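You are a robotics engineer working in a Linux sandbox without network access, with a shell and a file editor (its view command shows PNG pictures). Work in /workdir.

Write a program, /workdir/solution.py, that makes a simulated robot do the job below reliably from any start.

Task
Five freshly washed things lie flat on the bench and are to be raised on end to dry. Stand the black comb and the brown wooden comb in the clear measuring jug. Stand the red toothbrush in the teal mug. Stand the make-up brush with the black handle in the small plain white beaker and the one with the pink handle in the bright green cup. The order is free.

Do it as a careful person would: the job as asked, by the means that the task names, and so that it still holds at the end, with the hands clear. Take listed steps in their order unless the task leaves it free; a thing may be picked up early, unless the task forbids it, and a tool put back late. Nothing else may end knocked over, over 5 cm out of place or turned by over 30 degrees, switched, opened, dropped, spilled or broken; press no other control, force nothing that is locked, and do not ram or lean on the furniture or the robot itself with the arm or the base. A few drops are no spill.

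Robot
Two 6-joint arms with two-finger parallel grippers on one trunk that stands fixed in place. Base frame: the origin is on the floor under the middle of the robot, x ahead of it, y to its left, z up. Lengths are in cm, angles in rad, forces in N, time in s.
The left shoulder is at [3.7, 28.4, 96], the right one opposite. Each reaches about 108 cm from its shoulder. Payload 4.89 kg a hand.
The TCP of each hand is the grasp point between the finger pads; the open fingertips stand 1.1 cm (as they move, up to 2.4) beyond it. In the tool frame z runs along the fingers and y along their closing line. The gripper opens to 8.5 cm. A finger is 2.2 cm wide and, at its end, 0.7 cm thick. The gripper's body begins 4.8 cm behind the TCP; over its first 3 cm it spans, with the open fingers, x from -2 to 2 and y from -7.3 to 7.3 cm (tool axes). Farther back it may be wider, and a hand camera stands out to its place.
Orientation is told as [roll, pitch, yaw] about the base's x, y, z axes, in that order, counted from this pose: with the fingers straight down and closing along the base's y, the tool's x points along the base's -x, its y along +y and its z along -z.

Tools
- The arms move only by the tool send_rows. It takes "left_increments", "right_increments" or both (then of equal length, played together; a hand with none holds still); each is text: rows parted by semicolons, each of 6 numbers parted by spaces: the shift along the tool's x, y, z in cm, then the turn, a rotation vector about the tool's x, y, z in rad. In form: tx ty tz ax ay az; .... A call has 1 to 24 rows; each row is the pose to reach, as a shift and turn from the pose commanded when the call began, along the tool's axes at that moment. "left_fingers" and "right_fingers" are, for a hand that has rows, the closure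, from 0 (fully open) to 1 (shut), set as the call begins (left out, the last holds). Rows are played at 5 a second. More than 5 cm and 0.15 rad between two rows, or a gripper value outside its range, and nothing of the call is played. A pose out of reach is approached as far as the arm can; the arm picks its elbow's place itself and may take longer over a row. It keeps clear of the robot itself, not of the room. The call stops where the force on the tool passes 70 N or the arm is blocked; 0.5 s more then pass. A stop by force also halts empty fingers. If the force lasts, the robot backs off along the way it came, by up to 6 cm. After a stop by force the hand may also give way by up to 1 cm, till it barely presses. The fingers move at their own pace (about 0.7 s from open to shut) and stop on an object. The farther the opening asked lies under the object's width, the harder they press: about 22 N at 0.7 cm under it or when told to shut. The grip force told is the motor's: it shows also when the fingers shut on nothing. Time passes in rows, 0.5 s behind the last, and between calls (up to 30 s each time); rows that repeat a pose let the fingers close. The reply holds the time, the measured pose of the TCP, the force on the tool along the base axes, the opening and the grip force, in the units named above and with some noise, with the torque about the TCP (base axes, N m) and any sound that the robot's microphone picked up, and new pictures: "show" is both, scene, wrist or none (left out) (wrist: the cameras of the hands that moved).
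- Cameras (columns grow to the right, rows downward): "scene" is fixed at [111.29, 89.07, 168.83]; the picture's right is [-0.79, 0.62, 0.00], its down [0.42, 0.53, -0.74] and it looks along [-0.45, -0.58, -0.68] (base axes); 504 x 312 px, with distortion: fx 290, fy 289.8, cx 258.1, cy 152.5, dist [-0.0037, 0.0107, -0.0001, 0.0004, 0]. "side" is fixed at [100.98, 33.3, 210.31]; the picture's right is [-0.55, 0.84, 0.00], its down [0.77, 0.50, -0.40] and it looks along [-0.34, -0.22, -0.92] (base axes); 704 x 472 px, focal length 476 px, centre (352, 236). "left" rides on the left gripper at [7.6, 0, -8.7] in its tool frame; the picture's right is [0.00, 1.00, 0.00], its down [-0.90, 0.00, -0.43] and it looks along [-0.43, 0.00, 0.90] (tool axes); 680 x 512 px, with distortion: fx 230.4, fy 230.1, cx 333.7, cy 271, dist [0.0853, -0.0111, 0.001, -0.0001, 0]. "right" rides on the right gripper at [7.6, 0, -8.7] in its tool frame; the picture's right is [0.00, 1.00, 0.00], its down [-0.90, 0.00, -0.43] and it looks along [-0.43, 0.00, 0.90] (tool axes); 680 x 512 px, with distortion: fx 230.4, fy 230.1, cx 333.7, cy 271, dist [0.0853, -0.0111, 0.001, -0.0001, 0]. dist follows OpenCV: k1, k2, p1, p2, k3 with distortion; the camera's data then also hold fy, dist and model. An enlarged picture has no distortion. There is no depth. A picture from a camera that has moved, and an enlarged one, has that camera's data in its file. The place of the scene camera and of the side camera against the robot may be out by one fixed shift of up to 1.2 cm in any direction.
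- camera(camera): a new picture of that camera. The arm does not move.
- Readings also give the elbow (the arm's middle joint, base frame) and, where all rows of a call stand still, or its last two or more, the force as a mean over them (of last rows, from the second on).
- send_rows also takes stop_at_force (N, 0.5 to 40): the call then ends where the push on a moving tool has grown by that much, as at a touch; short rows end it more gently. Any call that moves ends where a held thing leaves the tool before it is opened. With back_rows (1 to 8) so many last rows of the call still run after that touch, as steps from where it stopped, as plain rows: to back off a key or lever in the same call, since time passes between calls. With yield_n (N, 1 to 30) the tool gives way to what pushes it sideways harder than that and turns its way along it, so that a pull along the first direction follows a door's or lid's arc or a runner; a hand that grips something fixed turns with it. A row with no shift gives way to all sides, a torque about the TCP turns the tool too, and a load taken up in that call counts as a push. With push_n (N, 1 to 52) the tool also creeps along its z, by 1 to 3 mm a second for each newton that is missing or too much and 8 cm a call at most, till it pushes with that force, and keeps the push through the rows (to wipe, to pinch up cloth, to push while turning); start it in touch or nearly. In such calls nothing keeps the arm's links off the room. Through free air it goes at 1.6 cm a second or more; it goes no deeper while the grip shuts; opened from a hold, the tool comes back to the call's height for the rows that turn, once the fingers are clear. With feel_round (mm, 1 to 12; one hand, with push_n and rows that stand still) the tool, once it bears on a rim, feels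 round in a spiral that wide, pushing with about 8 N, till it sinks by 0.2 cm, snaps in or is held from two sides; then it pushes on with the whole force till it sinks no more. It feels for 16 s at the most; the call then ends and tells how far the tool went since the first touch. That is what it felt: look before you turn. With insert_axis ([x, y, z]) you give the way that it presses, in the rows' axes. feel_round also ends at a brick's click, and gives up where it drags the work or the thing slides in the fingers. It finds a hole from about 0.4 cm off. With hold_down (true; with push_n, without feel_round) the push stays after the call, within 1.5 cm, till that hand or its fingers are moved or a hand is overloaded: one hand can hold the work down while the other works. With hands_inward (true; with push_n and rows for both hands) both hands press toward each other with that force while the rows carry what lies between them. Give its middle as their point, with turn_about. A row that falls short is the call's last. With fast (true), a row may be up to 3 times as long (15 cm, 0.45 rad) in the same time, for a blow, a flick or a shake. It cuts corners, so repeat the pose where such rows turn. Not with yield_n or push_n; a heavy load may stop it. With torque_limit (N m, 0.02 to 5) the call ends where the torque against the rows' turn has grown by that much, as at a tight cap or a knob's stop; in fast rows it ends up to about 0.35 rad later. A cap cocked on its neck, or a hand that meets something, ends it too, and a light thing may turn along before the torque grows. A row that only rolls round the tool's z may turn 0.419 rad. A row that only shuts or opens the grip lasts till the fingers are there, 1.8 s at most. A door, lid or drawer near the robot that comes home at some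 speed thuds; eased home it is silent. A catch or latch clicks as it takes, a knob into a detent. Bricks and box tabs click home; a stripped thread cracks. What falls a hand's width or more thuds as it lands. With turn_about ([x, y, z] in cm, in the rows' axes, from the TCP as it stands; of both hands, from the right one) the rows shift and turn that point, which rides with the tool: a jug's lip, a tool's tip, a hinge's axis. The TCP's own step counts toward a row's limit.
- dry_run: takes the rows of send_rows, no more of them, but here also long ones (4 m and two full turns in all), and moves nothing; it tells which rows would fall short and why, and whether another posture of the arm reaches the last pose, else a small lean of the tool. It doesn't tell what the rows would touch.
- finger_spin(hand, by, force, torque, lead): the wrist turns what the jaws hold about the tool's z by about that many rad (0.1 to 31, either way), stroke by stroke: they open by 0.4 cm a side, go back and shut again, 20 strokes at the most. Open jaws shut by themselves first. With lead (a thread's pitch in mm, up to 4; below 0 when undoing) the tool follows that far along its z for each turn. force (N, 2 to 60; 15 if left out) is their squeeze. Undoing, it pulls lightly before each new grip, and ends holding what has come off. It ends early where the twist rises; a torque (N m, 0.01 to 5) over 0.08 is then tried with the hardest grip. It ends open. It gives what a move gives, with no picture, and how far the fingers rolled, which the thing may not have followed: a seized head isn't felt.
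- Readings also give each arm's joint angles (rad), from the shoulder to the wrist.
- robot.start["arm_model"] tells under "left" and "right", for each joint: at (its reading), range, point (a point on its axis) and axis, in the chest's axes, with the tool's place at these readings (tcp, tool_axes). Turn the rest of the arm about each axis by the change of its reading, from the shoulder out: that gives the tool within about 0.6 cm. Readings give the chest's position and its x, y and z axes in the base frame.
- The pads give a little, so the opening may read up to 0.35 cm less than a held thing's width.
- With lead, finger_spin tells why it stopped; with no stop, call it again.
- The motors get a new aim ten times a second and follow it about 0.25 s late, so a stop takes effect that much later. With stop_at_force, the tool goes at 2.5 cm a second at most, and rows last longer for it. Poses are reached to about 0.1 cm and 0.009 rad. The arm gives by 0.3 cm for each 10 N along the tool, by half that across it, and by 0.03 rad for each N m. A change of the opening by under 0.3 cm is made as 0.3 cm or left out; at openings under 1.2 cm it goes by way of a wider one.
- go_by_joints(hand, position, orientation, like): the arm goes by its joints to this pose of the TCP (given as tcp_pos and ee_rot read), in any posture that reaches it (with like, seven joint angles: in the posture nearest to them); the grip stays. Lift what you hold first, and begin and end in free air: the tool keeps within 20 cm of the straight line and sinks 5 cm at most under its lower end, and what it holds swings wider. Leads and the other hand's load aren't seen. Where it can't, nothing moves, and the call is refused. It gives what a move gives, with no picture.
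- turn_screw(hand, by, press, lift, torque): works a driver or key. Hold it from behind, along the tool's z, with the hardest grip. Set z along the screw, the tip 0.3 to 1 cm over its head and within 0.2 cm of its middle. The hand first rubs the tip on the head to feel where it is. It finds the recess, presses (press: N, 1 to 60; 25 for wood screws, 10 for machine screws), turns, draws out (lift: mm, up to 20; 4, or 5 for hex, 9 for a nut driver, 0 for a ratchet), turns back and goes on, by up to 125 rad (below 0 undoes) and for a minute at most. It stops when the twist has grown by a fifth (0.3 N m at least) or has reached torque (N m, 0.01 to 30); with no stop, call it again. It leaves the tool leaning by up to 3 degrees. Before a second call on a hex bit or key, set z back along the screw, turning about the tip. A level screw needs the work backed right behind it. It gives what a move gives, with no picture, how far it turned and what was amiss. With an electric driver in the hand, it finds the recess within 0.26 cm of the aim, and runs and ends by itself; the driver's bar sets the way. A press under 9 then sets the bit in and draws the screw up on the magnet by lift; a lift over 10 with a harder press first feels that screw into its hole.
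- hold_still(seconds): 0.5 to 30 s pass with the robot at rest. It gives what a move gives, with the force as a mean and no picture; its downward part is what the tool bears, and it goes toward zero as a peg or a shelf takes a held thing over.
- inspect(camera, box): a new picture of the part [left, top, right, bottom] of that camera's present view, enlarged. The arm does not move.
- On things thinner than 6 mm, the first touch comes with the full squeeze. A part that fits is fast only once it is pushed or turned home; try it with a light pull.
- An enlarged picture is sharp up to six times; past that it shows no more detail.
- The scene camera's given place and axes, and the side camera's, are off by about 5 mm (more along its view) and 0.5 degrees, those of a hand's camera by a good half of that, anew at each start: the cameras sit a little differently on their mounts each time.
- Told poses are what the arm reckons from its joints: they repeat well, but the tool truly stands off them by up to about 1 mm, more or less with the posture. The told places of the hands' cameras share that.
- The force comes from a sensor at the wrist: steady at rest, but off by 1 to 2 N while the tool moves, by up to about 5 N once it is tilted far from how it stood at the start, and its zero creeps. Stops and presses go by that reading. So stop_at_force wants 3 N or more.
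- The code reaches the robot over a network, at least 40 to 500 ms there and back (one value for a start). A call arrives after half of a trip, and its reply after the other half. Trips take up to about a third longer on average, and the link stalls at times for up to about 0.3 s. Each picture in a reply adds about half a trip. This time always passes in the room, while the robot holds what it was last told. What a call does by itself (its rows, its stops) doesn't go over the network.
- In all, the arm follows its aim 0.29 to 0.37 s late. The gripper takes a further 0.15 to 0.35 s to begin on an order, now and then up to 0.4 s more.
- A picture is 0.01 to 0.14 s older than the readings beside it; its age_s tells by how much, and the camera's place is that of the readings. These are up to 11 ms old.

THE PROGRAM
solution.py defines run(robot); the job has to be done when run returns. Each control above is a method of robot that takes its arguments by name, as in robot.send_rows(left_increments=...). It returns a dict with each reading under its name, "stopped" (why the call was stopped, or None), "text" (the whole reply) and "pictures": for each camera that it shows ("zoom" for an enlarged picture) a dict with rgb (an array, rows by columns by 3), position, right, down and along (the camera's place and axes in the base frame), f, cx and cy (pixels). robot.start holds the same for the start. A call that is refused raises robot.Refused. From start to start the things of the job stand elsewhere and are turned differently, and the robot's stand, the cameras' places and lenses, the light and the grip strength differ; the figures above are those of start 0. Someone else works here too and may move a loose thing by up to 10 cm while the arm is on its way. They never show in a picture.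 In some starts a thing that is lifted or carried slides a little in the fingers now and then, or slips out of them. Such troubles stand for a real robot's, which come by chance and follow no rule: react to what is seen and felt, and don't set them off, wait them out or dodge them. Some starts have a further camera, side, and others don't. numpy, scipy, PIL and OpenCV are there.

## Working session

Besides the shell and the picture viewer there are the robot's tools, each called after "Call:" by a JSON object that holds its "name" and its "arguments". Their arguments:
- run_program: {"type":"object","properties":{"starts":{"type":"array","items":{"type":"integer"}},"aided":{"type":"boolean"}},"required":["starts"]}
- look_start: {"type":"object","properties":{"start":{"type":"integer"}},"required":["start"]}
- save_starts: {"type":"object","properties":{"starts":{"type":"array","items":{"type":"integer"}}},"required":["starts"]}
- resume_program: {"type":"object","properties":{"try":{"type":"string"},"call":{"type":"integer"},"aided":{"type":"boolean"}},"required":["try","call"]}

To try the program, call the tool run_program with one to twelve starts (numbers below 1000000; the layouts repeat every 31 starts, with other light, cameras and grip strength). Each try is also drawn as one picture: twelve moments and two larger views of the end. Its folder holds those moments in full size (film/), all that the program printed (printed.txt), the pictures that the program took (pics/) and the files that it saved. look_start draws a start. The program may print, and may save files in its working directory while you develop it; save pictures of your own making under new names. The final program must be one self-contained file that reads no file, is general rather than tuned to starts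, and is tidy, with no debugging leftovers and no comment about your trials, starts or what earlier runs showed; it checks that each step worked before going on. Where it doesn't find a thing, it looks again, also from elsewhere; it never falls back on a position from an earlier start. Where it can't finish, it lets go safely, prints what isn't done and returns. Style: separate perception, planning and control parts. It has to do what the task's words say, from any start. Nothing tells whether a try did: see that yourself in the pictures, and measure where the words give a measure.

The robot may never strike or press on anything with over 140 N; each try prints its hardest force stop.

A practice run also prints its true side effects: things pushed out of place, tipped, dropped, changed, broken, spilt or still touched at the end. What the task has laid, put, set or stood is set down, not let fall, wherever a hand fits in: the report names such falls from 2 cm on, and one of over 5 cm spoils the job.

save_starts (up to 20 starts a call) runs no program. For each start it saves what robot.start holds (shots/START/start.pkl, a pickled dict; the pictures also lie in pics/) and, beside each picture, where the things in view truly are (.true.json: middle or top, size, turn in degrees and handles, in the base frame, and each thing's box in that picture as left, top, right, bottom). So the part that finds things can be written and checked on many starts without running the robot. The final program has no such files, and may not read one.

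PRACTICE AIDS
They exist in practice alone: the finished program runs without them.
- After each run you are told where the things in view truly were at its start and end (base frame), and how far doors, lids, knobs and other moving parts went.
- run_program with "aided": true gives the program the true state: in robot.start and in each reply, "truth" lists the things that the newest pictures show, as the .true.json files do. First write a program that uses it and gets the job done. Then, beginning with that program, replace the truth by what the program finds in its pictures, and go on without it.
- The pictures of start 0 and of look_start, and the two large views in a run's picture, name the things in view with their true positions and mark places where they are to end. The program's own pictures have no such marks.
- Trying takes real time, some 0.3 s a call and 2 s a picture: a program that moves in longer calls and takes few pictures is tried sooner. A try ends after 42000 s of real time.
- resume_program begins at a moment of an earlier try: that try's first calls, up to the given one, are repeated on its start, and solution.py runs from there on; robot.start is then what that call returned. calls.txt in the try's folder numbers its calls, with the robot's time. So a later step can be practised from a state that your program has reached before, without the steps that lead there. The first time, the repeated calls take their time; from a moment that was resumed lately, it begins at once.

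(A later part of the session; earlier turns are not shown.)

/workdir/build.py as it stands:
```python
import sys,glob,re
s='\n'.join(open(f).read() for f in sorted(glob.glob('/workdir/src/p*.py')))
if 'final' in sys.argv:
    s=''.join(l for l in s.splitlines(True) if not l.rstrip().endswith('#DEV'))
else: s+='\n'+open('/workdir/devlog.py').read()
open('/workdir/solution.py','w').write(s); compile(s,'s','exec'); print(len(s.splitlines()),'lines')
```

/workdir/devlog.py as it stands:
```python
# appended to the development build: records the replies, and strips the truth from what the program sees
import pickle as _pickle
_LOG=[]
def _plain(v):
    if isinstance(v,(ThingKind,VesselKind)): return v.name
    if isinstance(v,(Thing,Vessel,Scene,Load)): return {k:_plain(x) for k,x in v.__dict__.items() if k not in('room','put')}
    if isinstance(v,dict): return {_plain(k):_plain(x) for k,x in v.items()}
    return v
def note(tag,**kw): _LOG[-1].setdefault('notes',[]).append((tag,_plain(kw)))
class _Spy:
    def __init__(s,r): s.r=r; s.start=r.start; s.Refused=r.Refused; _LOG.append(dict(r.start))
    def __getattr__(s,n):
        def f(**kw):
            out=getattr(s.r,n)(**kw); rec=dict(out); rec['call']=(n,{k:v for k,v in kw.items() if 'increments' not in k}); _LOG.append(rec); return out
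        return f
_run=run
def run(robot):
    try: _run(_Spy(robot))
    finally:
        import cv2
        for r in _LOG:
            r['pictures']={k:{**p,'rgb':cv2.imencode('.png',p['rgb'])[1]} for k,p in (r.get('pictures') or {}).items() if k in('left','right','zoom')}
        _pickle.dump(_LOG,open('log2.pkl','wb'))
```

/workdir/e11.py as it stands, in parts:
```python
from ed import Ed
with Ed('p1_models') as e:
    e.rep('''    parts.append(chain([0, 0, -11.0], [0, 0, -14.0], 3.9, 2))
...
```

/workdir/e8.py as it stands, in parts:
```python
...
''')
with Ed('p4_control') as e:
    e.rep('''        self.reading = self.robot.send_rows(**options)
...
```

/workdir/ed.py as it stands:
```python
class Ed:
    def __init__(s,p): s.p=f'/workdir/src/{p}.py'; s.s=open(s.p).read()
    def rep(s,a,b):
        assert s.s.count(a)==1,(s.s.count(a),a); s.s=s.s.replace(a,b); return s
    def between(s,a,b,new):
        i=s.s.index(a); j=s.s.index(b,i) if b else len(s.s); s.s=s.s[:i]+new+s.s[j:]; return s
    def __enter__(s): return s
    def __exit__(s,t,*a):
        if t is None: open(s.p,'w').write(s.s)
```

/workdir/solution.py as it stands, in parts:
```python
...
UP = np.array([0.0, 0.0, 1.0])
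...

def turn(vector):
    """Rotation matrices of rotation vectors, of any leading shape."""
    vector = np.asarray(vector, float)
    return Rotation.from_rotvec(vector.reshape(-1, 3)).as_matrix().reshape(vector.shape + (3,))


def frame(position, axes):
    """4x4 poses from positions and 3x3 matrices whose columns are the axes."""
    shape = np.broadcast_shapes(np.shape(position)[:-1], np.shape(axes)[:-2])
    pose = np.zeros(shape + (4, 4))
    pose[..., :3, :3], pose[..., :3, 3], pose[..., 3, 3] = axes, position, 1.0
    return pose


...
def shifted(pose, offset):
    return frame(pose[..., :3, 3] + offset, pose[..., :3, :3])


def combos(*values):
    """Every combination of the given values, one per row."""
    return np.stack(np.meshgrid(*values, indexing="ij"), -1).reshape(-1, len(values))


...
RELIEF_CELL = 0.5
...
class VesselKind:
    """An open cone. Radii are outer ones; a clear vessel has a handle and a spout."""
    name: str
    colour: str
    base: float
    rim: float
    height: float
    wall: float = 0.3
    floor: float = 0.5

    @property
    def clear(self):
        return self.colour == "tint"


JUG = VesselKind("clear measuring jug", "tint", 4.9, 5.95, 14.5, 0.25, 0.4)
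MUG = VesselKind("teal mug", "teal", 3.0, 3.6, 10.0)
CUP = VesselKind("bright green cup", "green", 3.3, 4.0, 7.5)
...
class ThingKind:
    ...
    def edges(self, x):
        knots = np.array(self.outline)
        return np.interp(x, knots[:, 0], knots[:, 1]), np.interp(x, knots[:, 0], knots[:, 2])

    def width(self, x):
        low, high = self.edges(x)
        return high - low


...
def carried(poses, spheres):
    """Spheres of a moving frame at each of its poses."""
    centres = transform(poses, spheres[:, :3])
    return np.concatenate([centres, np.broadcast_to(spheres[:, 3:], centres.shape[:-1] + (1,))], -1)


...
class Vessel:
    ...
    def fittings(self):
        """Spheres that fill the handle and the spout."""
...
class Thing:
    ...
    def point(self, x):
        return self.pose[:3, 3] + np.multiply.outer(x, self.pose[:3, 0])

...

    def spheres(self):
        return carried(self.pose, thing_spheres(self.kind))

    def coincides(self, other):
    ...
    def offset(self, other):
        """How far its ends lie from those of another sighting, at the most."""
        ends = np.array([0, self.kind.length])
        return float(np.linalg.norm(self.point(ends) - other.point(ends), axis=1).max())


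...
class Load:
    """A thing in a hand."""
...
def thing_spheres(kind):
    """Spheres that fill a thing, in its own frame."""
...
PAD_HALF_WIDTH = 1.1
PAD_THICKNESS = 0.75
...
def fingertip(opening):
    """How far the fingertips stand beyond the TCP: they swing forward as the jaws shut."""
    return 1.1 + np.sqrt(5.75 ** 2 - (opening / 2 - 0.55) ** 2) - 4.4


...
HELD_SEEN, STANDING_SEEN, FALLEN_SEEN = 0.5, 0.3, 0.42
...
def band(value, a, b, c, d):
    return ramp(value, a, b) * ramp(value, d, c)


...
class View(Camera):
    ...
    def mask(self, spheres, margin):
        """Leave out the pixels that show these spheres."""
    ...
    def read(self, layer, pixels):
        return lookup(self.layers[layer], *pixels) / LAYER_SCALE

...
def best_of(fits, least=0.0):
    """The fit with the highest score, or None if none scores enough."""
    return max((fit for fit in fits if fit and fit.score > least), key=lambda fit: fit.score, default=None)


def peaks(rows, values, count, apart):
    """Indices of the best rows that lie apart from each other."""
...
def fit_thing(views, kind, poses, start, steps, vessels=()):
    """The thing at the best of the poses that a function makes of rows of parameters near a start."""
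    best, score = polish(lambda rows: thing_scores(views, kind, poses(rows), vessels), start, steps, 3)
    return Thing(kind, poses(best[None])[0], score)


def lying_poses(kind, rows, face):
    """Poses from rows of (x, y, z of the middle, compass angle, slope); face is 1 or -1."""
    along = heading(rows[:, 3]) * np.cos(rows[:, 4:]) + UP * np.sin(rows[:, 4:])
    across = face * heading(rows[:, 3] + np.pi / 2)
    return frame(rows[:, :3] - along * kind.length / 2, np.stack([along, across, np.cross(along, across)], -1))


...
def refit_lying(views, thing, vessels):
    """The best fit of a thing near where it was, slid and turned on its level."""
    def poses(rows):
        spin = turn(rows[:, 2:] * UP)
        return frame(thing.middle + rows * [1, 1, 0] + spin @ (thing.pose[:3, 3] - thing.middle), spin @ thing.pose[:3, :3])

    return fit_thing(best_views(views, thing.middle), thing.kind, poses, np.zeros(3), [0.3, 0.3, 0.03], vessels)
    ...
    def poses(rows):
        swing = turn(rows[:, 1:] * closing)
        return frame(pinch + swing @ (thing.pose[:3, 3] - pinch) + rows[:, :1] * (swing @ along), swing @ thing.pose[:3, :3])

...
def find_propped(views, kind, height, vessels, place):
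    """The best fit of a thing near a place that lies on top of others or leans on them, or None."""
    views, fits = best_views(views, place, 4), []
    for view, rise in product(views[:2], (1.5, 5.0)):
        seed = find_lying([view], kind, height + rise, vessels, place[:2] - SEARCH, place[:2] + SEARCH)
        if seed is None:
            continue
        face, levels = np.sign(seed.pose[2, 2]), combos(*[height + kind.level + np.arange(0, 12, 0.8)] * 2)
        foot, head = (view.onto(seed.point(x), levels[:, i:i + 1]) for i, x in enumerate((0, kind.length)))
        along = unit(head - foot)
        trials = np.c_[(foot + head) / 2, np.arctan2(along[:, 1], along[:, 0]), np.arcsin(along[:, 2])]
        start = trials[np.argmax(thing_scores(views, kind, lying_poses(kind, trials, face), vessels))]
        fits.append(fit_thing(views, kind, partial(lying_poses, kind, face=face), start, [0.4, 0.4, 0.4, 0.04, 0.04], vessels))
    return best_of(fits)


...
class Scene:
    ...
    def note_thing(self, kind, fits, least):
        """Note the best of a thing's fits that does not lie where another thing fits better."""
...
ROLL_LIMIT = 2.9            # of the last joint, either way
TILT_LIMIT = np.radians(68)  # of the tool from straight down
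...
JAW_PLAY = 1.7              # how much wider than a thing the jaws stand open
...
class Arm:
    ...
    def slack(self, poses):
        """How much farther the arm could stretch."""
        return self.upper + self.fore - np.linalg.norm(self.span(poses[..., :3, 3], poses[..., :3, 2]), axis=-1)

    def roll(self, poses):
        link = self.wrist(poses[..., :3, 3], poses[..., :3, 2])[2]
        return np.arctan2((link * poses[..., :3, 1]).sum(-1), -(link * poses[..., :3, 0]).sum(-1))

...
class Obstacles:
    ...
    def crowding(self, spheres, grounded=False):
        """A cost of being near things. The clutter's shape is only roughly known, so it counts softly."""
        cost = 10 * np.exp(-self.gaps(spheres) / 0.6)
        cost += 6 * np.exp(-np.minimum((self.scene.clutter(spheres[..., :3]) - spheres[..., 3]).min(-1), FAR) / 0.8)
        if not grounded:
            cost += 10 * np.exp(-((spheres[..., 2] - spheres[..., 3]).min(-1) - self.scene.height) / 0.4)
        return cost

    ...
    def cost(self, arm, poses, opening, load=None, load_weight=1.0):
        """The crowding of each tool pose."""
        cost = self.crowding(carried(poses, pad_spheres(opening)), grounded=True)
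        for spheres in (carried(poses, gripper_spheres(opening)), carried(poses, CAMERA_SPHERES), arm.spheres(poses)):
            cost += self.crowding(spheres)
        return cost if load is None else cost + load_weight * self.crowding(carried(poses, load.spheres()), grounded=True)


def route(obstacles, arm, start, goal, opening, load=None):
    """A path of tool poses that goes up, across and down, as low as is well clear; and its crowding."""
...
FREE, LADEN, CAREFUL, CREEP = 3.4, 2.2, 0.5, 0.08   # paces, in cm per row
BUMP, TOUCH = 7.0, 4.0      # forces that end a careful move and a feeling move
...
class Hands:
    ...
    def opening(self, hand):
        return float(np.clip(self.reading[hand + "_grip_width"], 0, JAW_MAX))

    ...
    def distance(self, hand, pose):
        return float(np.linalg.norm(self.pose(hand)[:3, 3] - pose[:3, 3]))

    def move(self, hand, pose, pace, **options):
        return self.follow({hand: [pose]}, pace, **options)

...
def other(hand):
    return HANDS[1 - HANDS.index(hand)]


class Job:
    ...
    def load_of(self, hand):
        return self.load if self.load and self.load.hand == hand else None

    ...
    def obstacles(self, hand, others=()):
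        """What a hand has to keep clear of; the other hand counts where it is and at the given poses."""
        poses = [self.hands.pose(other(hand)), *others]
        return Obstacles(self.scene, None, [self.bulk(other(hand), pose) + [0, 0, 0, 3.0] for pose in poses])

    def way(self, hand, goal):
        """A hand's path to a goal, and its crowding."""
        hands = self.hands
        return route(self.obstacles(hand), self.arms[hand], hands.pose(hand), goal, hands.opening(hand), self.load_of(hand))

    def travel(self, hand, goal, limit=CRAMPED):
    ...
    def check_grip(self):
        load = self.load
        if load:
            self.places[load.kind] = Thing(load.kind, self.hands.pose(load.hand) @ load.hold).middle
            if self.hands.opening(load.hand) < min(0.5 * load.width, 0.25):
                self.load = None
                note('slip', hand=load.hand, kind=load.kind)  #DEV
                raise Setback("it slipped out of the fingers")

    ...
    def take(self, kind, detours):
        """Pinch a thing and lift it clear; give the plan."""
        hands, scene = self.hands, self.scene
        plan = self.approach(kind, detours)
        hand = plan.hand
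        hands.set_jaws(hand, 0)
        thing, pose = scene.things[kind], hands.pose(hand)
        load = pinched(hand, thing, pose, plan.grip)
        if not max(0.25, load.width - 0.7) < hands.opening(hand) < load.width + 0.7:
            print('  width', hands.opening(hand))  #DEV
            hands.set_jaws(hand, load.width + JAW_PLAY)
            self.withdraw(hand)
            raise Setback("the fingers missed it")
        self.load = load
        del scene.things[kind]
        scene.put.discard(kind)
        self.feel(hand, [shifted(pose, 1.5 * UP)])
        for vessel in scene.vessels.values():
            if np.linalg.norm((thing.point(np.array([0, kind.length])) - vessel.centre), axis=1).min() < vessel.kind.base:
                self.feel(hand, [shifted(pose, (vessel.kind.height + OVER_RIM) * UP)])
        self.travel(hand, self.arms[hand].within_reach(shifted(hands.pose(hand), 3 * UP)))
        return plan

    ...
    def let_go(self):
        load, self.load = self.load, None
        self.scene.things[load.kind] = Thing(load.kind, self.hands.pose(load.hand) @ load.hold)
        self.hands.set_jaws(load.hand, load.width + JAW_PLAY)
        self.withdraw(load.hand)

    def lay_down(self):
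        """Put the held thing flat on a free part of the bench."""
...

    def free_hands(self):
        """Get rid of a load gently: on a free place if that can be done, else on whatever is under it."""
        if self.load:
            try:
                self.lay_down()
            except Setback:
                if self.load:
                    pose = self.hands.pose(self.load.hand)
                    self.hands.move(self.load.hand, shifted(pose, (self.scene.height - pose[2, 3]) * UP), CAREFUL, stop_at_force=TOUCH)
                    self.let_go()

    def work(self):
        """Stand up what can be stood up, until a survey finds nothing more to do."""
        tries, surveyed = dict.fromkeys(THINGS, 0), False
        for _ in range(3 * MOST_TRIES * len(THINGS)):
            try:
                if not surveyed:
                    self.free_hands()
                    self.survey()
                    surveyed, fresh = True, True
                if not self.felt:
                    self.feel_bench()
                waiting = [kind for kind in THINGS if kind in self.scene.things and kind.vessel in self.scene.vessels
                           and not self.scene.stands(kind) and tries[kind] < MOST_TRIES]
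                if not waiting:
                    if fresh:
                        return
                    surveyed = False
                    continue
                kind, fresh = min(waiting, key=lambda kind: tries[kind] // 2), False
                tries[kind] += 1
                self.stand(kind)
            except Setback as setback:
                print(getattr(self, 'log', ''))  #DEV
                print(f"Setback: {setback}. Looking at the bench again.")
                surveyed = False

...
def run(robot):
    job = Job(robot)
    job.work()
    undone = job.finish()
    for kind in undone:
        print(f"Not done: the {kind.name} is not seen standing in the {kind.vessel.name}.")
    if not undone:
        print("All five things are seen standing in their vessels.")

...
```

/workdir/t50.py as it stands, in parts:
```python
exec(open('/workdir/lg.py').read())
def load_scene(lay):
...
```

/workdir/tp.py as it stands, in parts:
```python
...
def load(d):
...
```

```bash
cd /workdir; python3 build.py final; awk 'length>120 {print FILENAME":"FNR": "length}' src/*.py | wc -l; for f in src/*.py; do grep -v '#DEV$' $f | awk -v f=$f 'length>120 {print f": "$0}'; done; grep -n "DEV\|self.log\|note(" solution.py | head
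```

```text
1933 lines
32
src/p2_perception.py:     layers["bristle"] = np.maximum(0.5 * layers["red"], band(a, -0.3, -0.2, 0.2, 0.4) * band(b, -0.55, -0.42, -0.18, -0.1))
src/p2_perception.py:         tones, seen = np.zeros((len(views),) + ground.shape, np.float32), np.zeros((len(views),) + ground.shape[:2], bool)
src/p2_perception.py:         return RELIEF_CELL * cv2.distanceTransform(mask.astype(np.uint8), cv2.DIST_L2, cv2.DIST_MASK_PRECISE).clip(0, 99)
src/p2_perception.py:     things = [Thing(kind, lying_poses(kind, rows[i:i + 1], faces[i])[0]) for i in peaks(apart, np.array(values), 3, 3.0)]
src/p2_perception.py:         return frame(thing.middle + rows * [1, 1, 0] + spin @ (thing.pose[:3, 3] - thing.middle), spin @ thing.pose[:3, :3])
src/p2_perception.py:         return frame(pinch + swing @ (thing.pose[:3, 3] - pinch) + rows[:, :1] * (swing @ along), swing @ thing.pose[:3, :3])
src/p2_perception.py:         fits.append(fit_thing(views, kind, partial(lying_poses, kind, face=face), start, [0.4, 0.4, 0.4, 0.04, 0.04], vessels))
src/p2_perception.py:     bearing, ahead, aside, spin = combos(np.radians(np.arange(0, 360, 10)), [-1, -0.4, 0.1, 0.6], [-0.5, 0, 0.5], spins).T
src/p2_perception.py:         self.vessels = {kind: replace(vessel, centre=vessel.centre + rise * UP) for kind, vessel in self.vessels.items()}
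src/p2_perception.py:         if not self.note_thing(kind, [flat, find_propped(views, kind, self.height, vessels, place), *fits], FALLEN_SEEN):
src/p2_perception.py:         known += [vessel.fittings() for vessel in self.vessels.values()] + [thing.spheres() for thing in self.things.values()]
src/p3_planning.py:         margins = [(self.slack(poses) - 0.5) / 1.0, (ROLL_LIMIT - abs(self.roll(poses))) / 0.08, (TILT_LIMIT - tilt) / 0.15]
src/p3_planning.py:         return cost if load is None else cost + load_weight * self.crowding(carried(poses, load.spheres()), grounded=True)
src/p3_planning.py:     bearing, lean, spin, gap = combos(np.radians(np.arange(0, 360, 15)), np.radians([10, 13, 16, 19]), spins, [0.2, 0.9]).T
src/p3_planning.py:         return obstacles.cost(arm, down, load.width, load, 0.3).max(0) + obstacles.cost(arm, away, load.width + JAW_PLAY).max(0)
src/p3_planning.py:         grips = [x for x in np.arange(1.5, kind.length - 1.4, 1.5) if np.ptp(kind.width(x + np.array([-1.3, 0, 1.3]))) < 0.4]
src/p3_planning.py:     centres = thing.point(grip + np.sign(lean) * (covered - half) / 2) + np.outer(np.mean(kind.edges(grip), 0), thing.pose[:3, 1])
src/p3_planning.py:     corners = combos([-PAD_HALF_WIDTH, PAD_HALF_WIDTH], np.array([-1, 1]) * (opening / 2 + PAD_THICKNESS), [fingertip(opening)])
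src/p3_planning.py:     return Load(hand, kind, frame(foot, np.stack([along, across, np.cross(along, across)], -1)), float(kind.width(grip)))
src/p5_job.py:         return route(self.obstacles(hand), self.arms[hand], hands.pose(hand), goal, hands.opening(hand), self.load_of(hand))
src/p5_job.py:         if self.hands.distance(hand, goal) < 0.3 and np.allclose(self.hands.pose(hand)[:3, :3], goal[:3, :3], atol=0.02):
src/p5_job.py:             if np.linalg.norm((thing.point(np.array([0, kind.length])) - vessel.centre), axis=1).min() < vessel.kind.base:
src/p5_job.py:         """Tell whether the held thing's vessel still stands where it did; if it does not show, whether it is trusted to."""
src/p5_job.py:                     self.hands.move(self.load.hand, shifted(pose, (self.scene.height - pose[2, 3]) * UP), CAREFUL, stop_at_force=TOUCH)
```

```bash
cd /workdir && cat > e12.py <<'E'
from ed import Ed
with Ed('p2_perception') as e:
    e.rep('''    layers["bristle"] = np.maximum(0.5 * layers["red"], band(a, -0.3, -0.2, 0.2, 0.4) * band(b, -0.55, -0.42, -0.18, -0.1))
''','''    pale = band(a, -0.3, -0.2, 0.2, 0.4) * band(b, -0.55, -0.42, -0.18, -0.1)
    layers["bristle"] = np.maximum(0.5 * layers["red"], pale)
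''')
    e.rep('''        tones, seen = np.zeros((len(views),) + ground.shape, np.float32), np.zeros((len(views),) + ground.shape[:2], bool)
        wood = np.zeros(ground.shape[:2], np.float32)
''','''        tones = np.zeros((len(views),) + ground.shape, np.float32)
        seen, wood = np.zeros(tones.shape[:3], bool), np.zeros(ground.shape[:2], np.float32)
''')
    e.rep('''        return RELIEF_CELL * cv2.distanceTransform(mask.astype(np.uint8), cv2.DIST_L2, cv2.DIST_MASK_PRECISE).clip(0, 99)
''','''        cells = cv2.distanceTransform(mask.astype(np.uint8), cv2.DIST_L2, cv2.DIST_MASK_PRECISE)
        return RELIEF_CELL * cells.clip(0, 99)
''')
    e.rep('''    things = [Thing(kind, lying_poses(kind, rows[i:i + 1], faces[i])[0]) for i in peaks(apart, np.array(values), 3, 3.0)]
    return best_of(refit_lying(views, thing, vessels) for thing in things)
''','''    poses = [lying_poses(kind, rows[i:i + 1], faces[i])[0] for i in peaks(apart, np.array(values), 3, 3.0)]
    return best_of(refit_lying(views, Thing(kind, pose), vessels) for pose in poses)
''')
    e.rep('''        spin = turn(rows[:, 2:] * UP)
        return frame(thing.middle + rows * [1, 1, 0] + spin @ (thing.pose[:3, 3] - thing.middle), spin @ thing.pose[:3, :3])
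''','''        return shifted(swung(thing.pose, turn(rows[:, 2:] * UP), thing.middle), rows * [1, 1, 0])
''')
    e.rep('''        return frame(pinch + swing @ (thing.pose[:3, 3] - pinch) + rows[:, :1] * (swing @ along), swing @ thing.pose[:3, :3])
''','''        return shifted(swung(thing.pose, swing, pinch), rows[:, :1] * (swing @ along))
''')
    e.rep('''        face, levels = np.sign(seed.pose[2, 2]), combos(*[height + kind.level + np.arange(0, 12, 0.8)] * 2)
''','''        poses = partial(lying_poses, kind, face=np.sign(seed.pose[2, 2]))
        levels = combos(*[height + kind.level + np.arange(0, 12, 0.8)] * 2)
''')
    e.rep('''lying_poses(kind, trials, face), vessels))]
        fits.append(fit_thing(views, kind, partial(lying_poses, kind, face=face), start, [0.4, 0.4, 0.4, 0.04, 0.04], vessels))
''','''poses(trials), vessels))]
        fits.append(fit_thing(views, kind, poses, start, [0.4, 0.4, 0.4, 0.04, 0.04], vessels))
''')
    e.rep('''    bearing, ahead, aside, spin = combos(np.radians(np.arange(0, 360, 10)), [-1, -0.4, 0.1, 0.6], [-0.5, 0, 0.5], spins).T
''','''    bearing, ahead, aside, spin = combos(compass(10), [-1, -0.4, 0.1, 0.6], [-0.5, 0, 0.5], spins).T
''')
    e.rep('''        self.vessels = {kind: replace(vessel, centre=vessel.centre + rise * UP) for kind, vessel in self.vessels.items()}
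        self.things = {kind: replace(thing, pose=shifted(thing.pose, rise * UP)) for kind, thing in self.things.items()}
''','''        for kind, vessel in self.vessels.items():
            self.vessels[kind] = replace(vessel, centre=vessel.centre + rise * UP)
        for kind, thing in self.things.items():
            self.things[kind] = replace(thing, pose=shifted(thing.pose, rise * UP))
''')
    e.rep('''        if not self.note_thing(kind, [flat, find_propped(views, kind, self.height, vessels, place), *fits], FALLEN_SEEN):
''','''        propped = find_propped(views, kind, self.height, vessels, place)
        if not self.note_thing(kind, [flat, propped, *fits], FALLEN_SEEN):
''')
    e.rep('''        known += [vessel.fittings() for vessel in self.vessels.values()] + [thing.spheres() for thing in self.things.values()]
''','''        known += [vessel.fittings() for vessel in self.vessels.values()]
        known += [thing.spheres() for thing in self.things.values()]
''')
    import re
    e.s=re.sub(r'np\.radians\(np\.arange\(0, 360, (\d+)\)\)',r'compass(\1)',e.s)
with Ed('p0_base') as e:
    e.rep('''def turn(vector):''','''def compass(step):
    """Angles all round, so many degrees apart."""
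    return np.radians(np.arange(0, 360, step))


def turn(vector):''')
    e.rep('''def combos(''','''def swung(pose, turns, pivot):
    """A pose after each of some turns about a point."""
    return frame(pivot + turns @ (pose[:3, 3] - pivot), turns @ pose[:3, :3])


def combos(''')
with Ed('p3_planning') as e:
    e.s=re.sub(r'np\.radians\(np\.arange\(0, 360, (\d+)\)\)',r'compass(\1)',e.s)
    e.rep('''        margins = [(self.slack(poses) - 0.5) / 1.0, (ROLL_LIMIT - abs(self.roll(poses))) / 0.08, (TILT_LIMIT - tilt) / 0.15]
''','''        margins = [self.slack(poses) - 0.5, (ROLL_LIMIT - abs(self.roll(poses))) / 0.08, (TILT_LIMIT - tilt) / 0.15]
''')
    e.rep('''        return cost if load is None else cost + load_weight * self.crowding(carried(poses, load.spheres()), grounded=True)
''','''        if load:
            cost += load_weight * self.crowding(carried(poses, load.spheres()), grounded=True)
        return cost
''')
    e.rep('''        return obstacles.cost(arm, down, load.width, load, 0.3).max(0) + obstacles.cost(arm, away, load.width + JAW_PLAY).max(0)
''','''        return obstacles.cost(arm, down, load.width, load, 0.3).max(0) \\
            + obstacles.cost(arm, away, load.width + JAW_PLAY).max(0)
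''')
    e.rep('''        grips = [x for x in np.arange(1.5, kind.length - 1.4, 1.5) if np.ptp(kind.width(x + np.array([-1.3, 0, 1.3]))) < 0.4]
''','''        pad = np.array([-1.3, 0, 1.3])
        grips = [x for x in np.arange(1.5, kind.length - 1.4, 1.5) if np.ptp(kind.width(x + pad)) < 0.4]
''')
    e.rep('''    centres = thing.point(grip + np.sign(lean) * (covered - half) / 2) + np.outer(np.mean(kind.edges(grip), 0), thing.pose[:3, 1])
''','''    centres = thing.point(grip + np.sign(lean) * (covered - half) / 2)
    centres += np.outer(np.mean(kind.edges(grip), 0), thing.pose[:3, 1])
''')
    e.rep('''    corners = combos([-PAD_HALF_WIDTH, PAD_HALF_WIDTH], np.array([-1, 1]) * (opening / 2 + PAD_THICKNESS), [fingertip(opening)])
''','''    corners = combos([-1, 1], [-1, 1], [1]) * [PAD_HALF_WIDTH, opening / 2 + PAD_THICKNESS, fingertip(opening)]
''')
    e.rep('''    return Load(hand, kind, frame(foot, np.stack([along, across, np.cross(along, across)], -1)), float(kind.width(grip)))
''','''    axes = np.stack([along, across, np.cross(along, across)], -1)
    return Load(hand, kind, frame(foot, axes), float(kind.width(grip)))
''')
with Ed('p5_job') as e:
    e.rep('''        hands = self.hands
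        return route(self.obstacles(hand), self.arms[hand], hands.pose(hand), goal, hands.opening(hand), self.load_of(hand))
''','''        start, opening = self.hands.pose(hand), self.hands.opening(hand)
        return route(self.obstacles(hand), self.arms[hand], start, goal, opening, self.load_of(hand))
''')
    e.rep('''        if self.hands.distance(hand, goal) < 0.3 and np.allclose(self.hands.pose(hand)[:3, :3], goal[:3, :3], atol=0.02):
            return
''','''        if self.hands.is_at(hand, goal):
            return
''')
    e.rep('''        for vessel in scene.vessels.values():
            if np.linalg.norm((thing.point(np.array([0, kind.length])) - vessel.centre), axis=1).min() < vessel.kind.base:
''','''        for vessel in scene.vessels.values():
            if np.linalg.norm(thing.ends - vessel.centre, axis=1).min() < vessel.kind.base:
''')
    e.rep('''        """Tell whether the held thing's vessel still stands where it did; if it does not show, whether it is trusted to."""
''','''        """Tell whether the held thing's vessel stands where it did; if it does not show, whether it is trusted to."""
''')
    e.between('''    def free_hands(self):''','''    def work(self):''','''    def free_hands(self):
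        """Get rid of a load gently: on a free place if that can be done, else on whatever is under it."""
        if self.load:
            with suppress(Setback):
                self.lay_down()
        if self.load:
            pose = self.hands.pose(self.load.hand)
            down = shifted(pose, (self.scene.height - pose[2, 3]) * UP)
            self.hands.move(self.load.hand, down, CAREFUL, stop_at_force=TOUCH)
            self.let_go()

''')
    e.rep('''    job.work()
    undone''','''    try:
        job.work()
    except Exception as error:      # whatever has gone wrong, the hands still have to be emptied
        import traceback; traceback.print_exc()  #DEV
        print(f"The work was broken off: {error!r}.")
    undone''')
with Ed('p4_control') as e:
    e.rep('''    def move(self, hand''','''    def is_at(self, hand, pose):
        return self.distance(hand, pose) < 0.3 and np.allclose(self.pose(hand)[:3, :3], pose[:3, :3], atol=0.02)

    def move(self, hand''')
with Ed('p1_models') as e:
    e.rep('''    def spheres(self):
        return carried(self.pose, thing_spheres(self.kind))
''','''    @property
    def ends(self):
        return self.point(np.array([0, self.kind.length]))

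    def spheres(self):
        return carried(self.pose, thing_spheres(self.kind))
''')
    e.rep('''        ends = np.array([0, self.kind.length])
        return float(np.linalg.norm(self.point(ends) - other.point(ends), axis=1).max())
''','''        return float(np.linalg.norm(self.ends - other.ends, axis=1).max())
''')
E
python3 e12.py && python3 build.py final && awk 'length>120' solution.py; python3 - <<'E'
import ast,re
s=open('/workdir/solution.py').read(); t=ast.parse(s)
names=set()
for n in ast.walk(t):
    if isinstance(n,(ast.FunctionDef,ast.ClassDef)): names.add(n.name)
    if isinstance(n,ast.Name) and isinstance(n.ctx,ast.Store): names.add(n.id)
    if isinstance(n,ast.alias): names.add(n.name)
    if isinstance(n,ast.Attribute) and isinstance(n.ctx,ast.Store): names.add(n.attr)
    if isinstance(n,ast.arg): names.add(n.arg)
print([n for n in names if len(re.findall(r'\b'+re.escape(n)+r'\b',s))<2])
# unused locals / args
for f in ast.walk(t):
    if isinstance(f,ast.FunctionDef):
        st={n.id for n in ast.walk(f) if isinstance(n,ast.Name) and isinstance(n.ctx,ast.Store)}|{a.arg for a in f.args.args}
        ld={n.id for n in ast.walk(f) if isinstance(n,ast.Name) and isinstance(n.ctx,ast.Load)}
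        u=st-ld-{'_','self'}
        if u: print(f.name,u)
E
grep -n -B3 "^# ====" solution.py | head -60; python3 build.py
```

```text
1964 lines
['run', '__getitem__', 'numpy']
77-
78-
79-
80:# ======================================================================================
81-# Descriptions: what the vessels, the things and the hand are like
82:# ======================================================================================
--
304-    return np.vstack([pad_spheres(opening), gripper_spheres(opening), CAMERA_SPHERES])
305-
306-
307:# ======================================================================================
308-# Perception
309:# ======================================================================================
--
1065-
1066-
1067-
1068:# ======================================================================================
1069-# Planning
1070:# ======================================================================================
--
1449-    return [(cost[i], poses[i]) for i in peaks(eye[good], -cost, 5, 8.0) if cost[i] < HOPELESS]
1450-
1451-
1452:# ======================================================================================
1453-# Control
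1454:# ======================================================================================
--
1532-            self.play({hand: np.array([self.pose(hand)] * 5)}, **{hand + "_fingers": 1 - opening / JAW_MAX})
1533-
1534-
1535:# ======================================================================================
1536-# The job
1537:# ======================================================================================
2010 lines
```

```bash
cd /workdir && python3 - <<'E'
s=open('build.py').read()
s=s.replace("s='\\n'.join(open(f).read() for f in sorted(glob.glob('/workdir/src/p*.py')))","s='\\n\\n\\n'.join(open(f).read().strip('\\n') for f in sorted(glob.glob('/workdir/src/p*.py')))+'\\n'")
open('build.py','w').write(s)
E
python3 build.py && (python3 t50.py 0 2>&1 | head -3)
```

```text
2008 lines
0 edge 58 r 36/ 9.3 | r 28/ 5.0 | r 36/ 3.1 | l 36/ 2.6 | l 20/11.2
2 edge 58 r 36/ 8.7 | r 28/ 4.8 | r 36/ 3.1 | l 20/ 5.6 | l 36/ 3.2
4 edge 58 r 28/11.4 | r 28/ 5.1 | r 36/ 3.1 | l 36/ 2.6 | l 36/ 2.3
```

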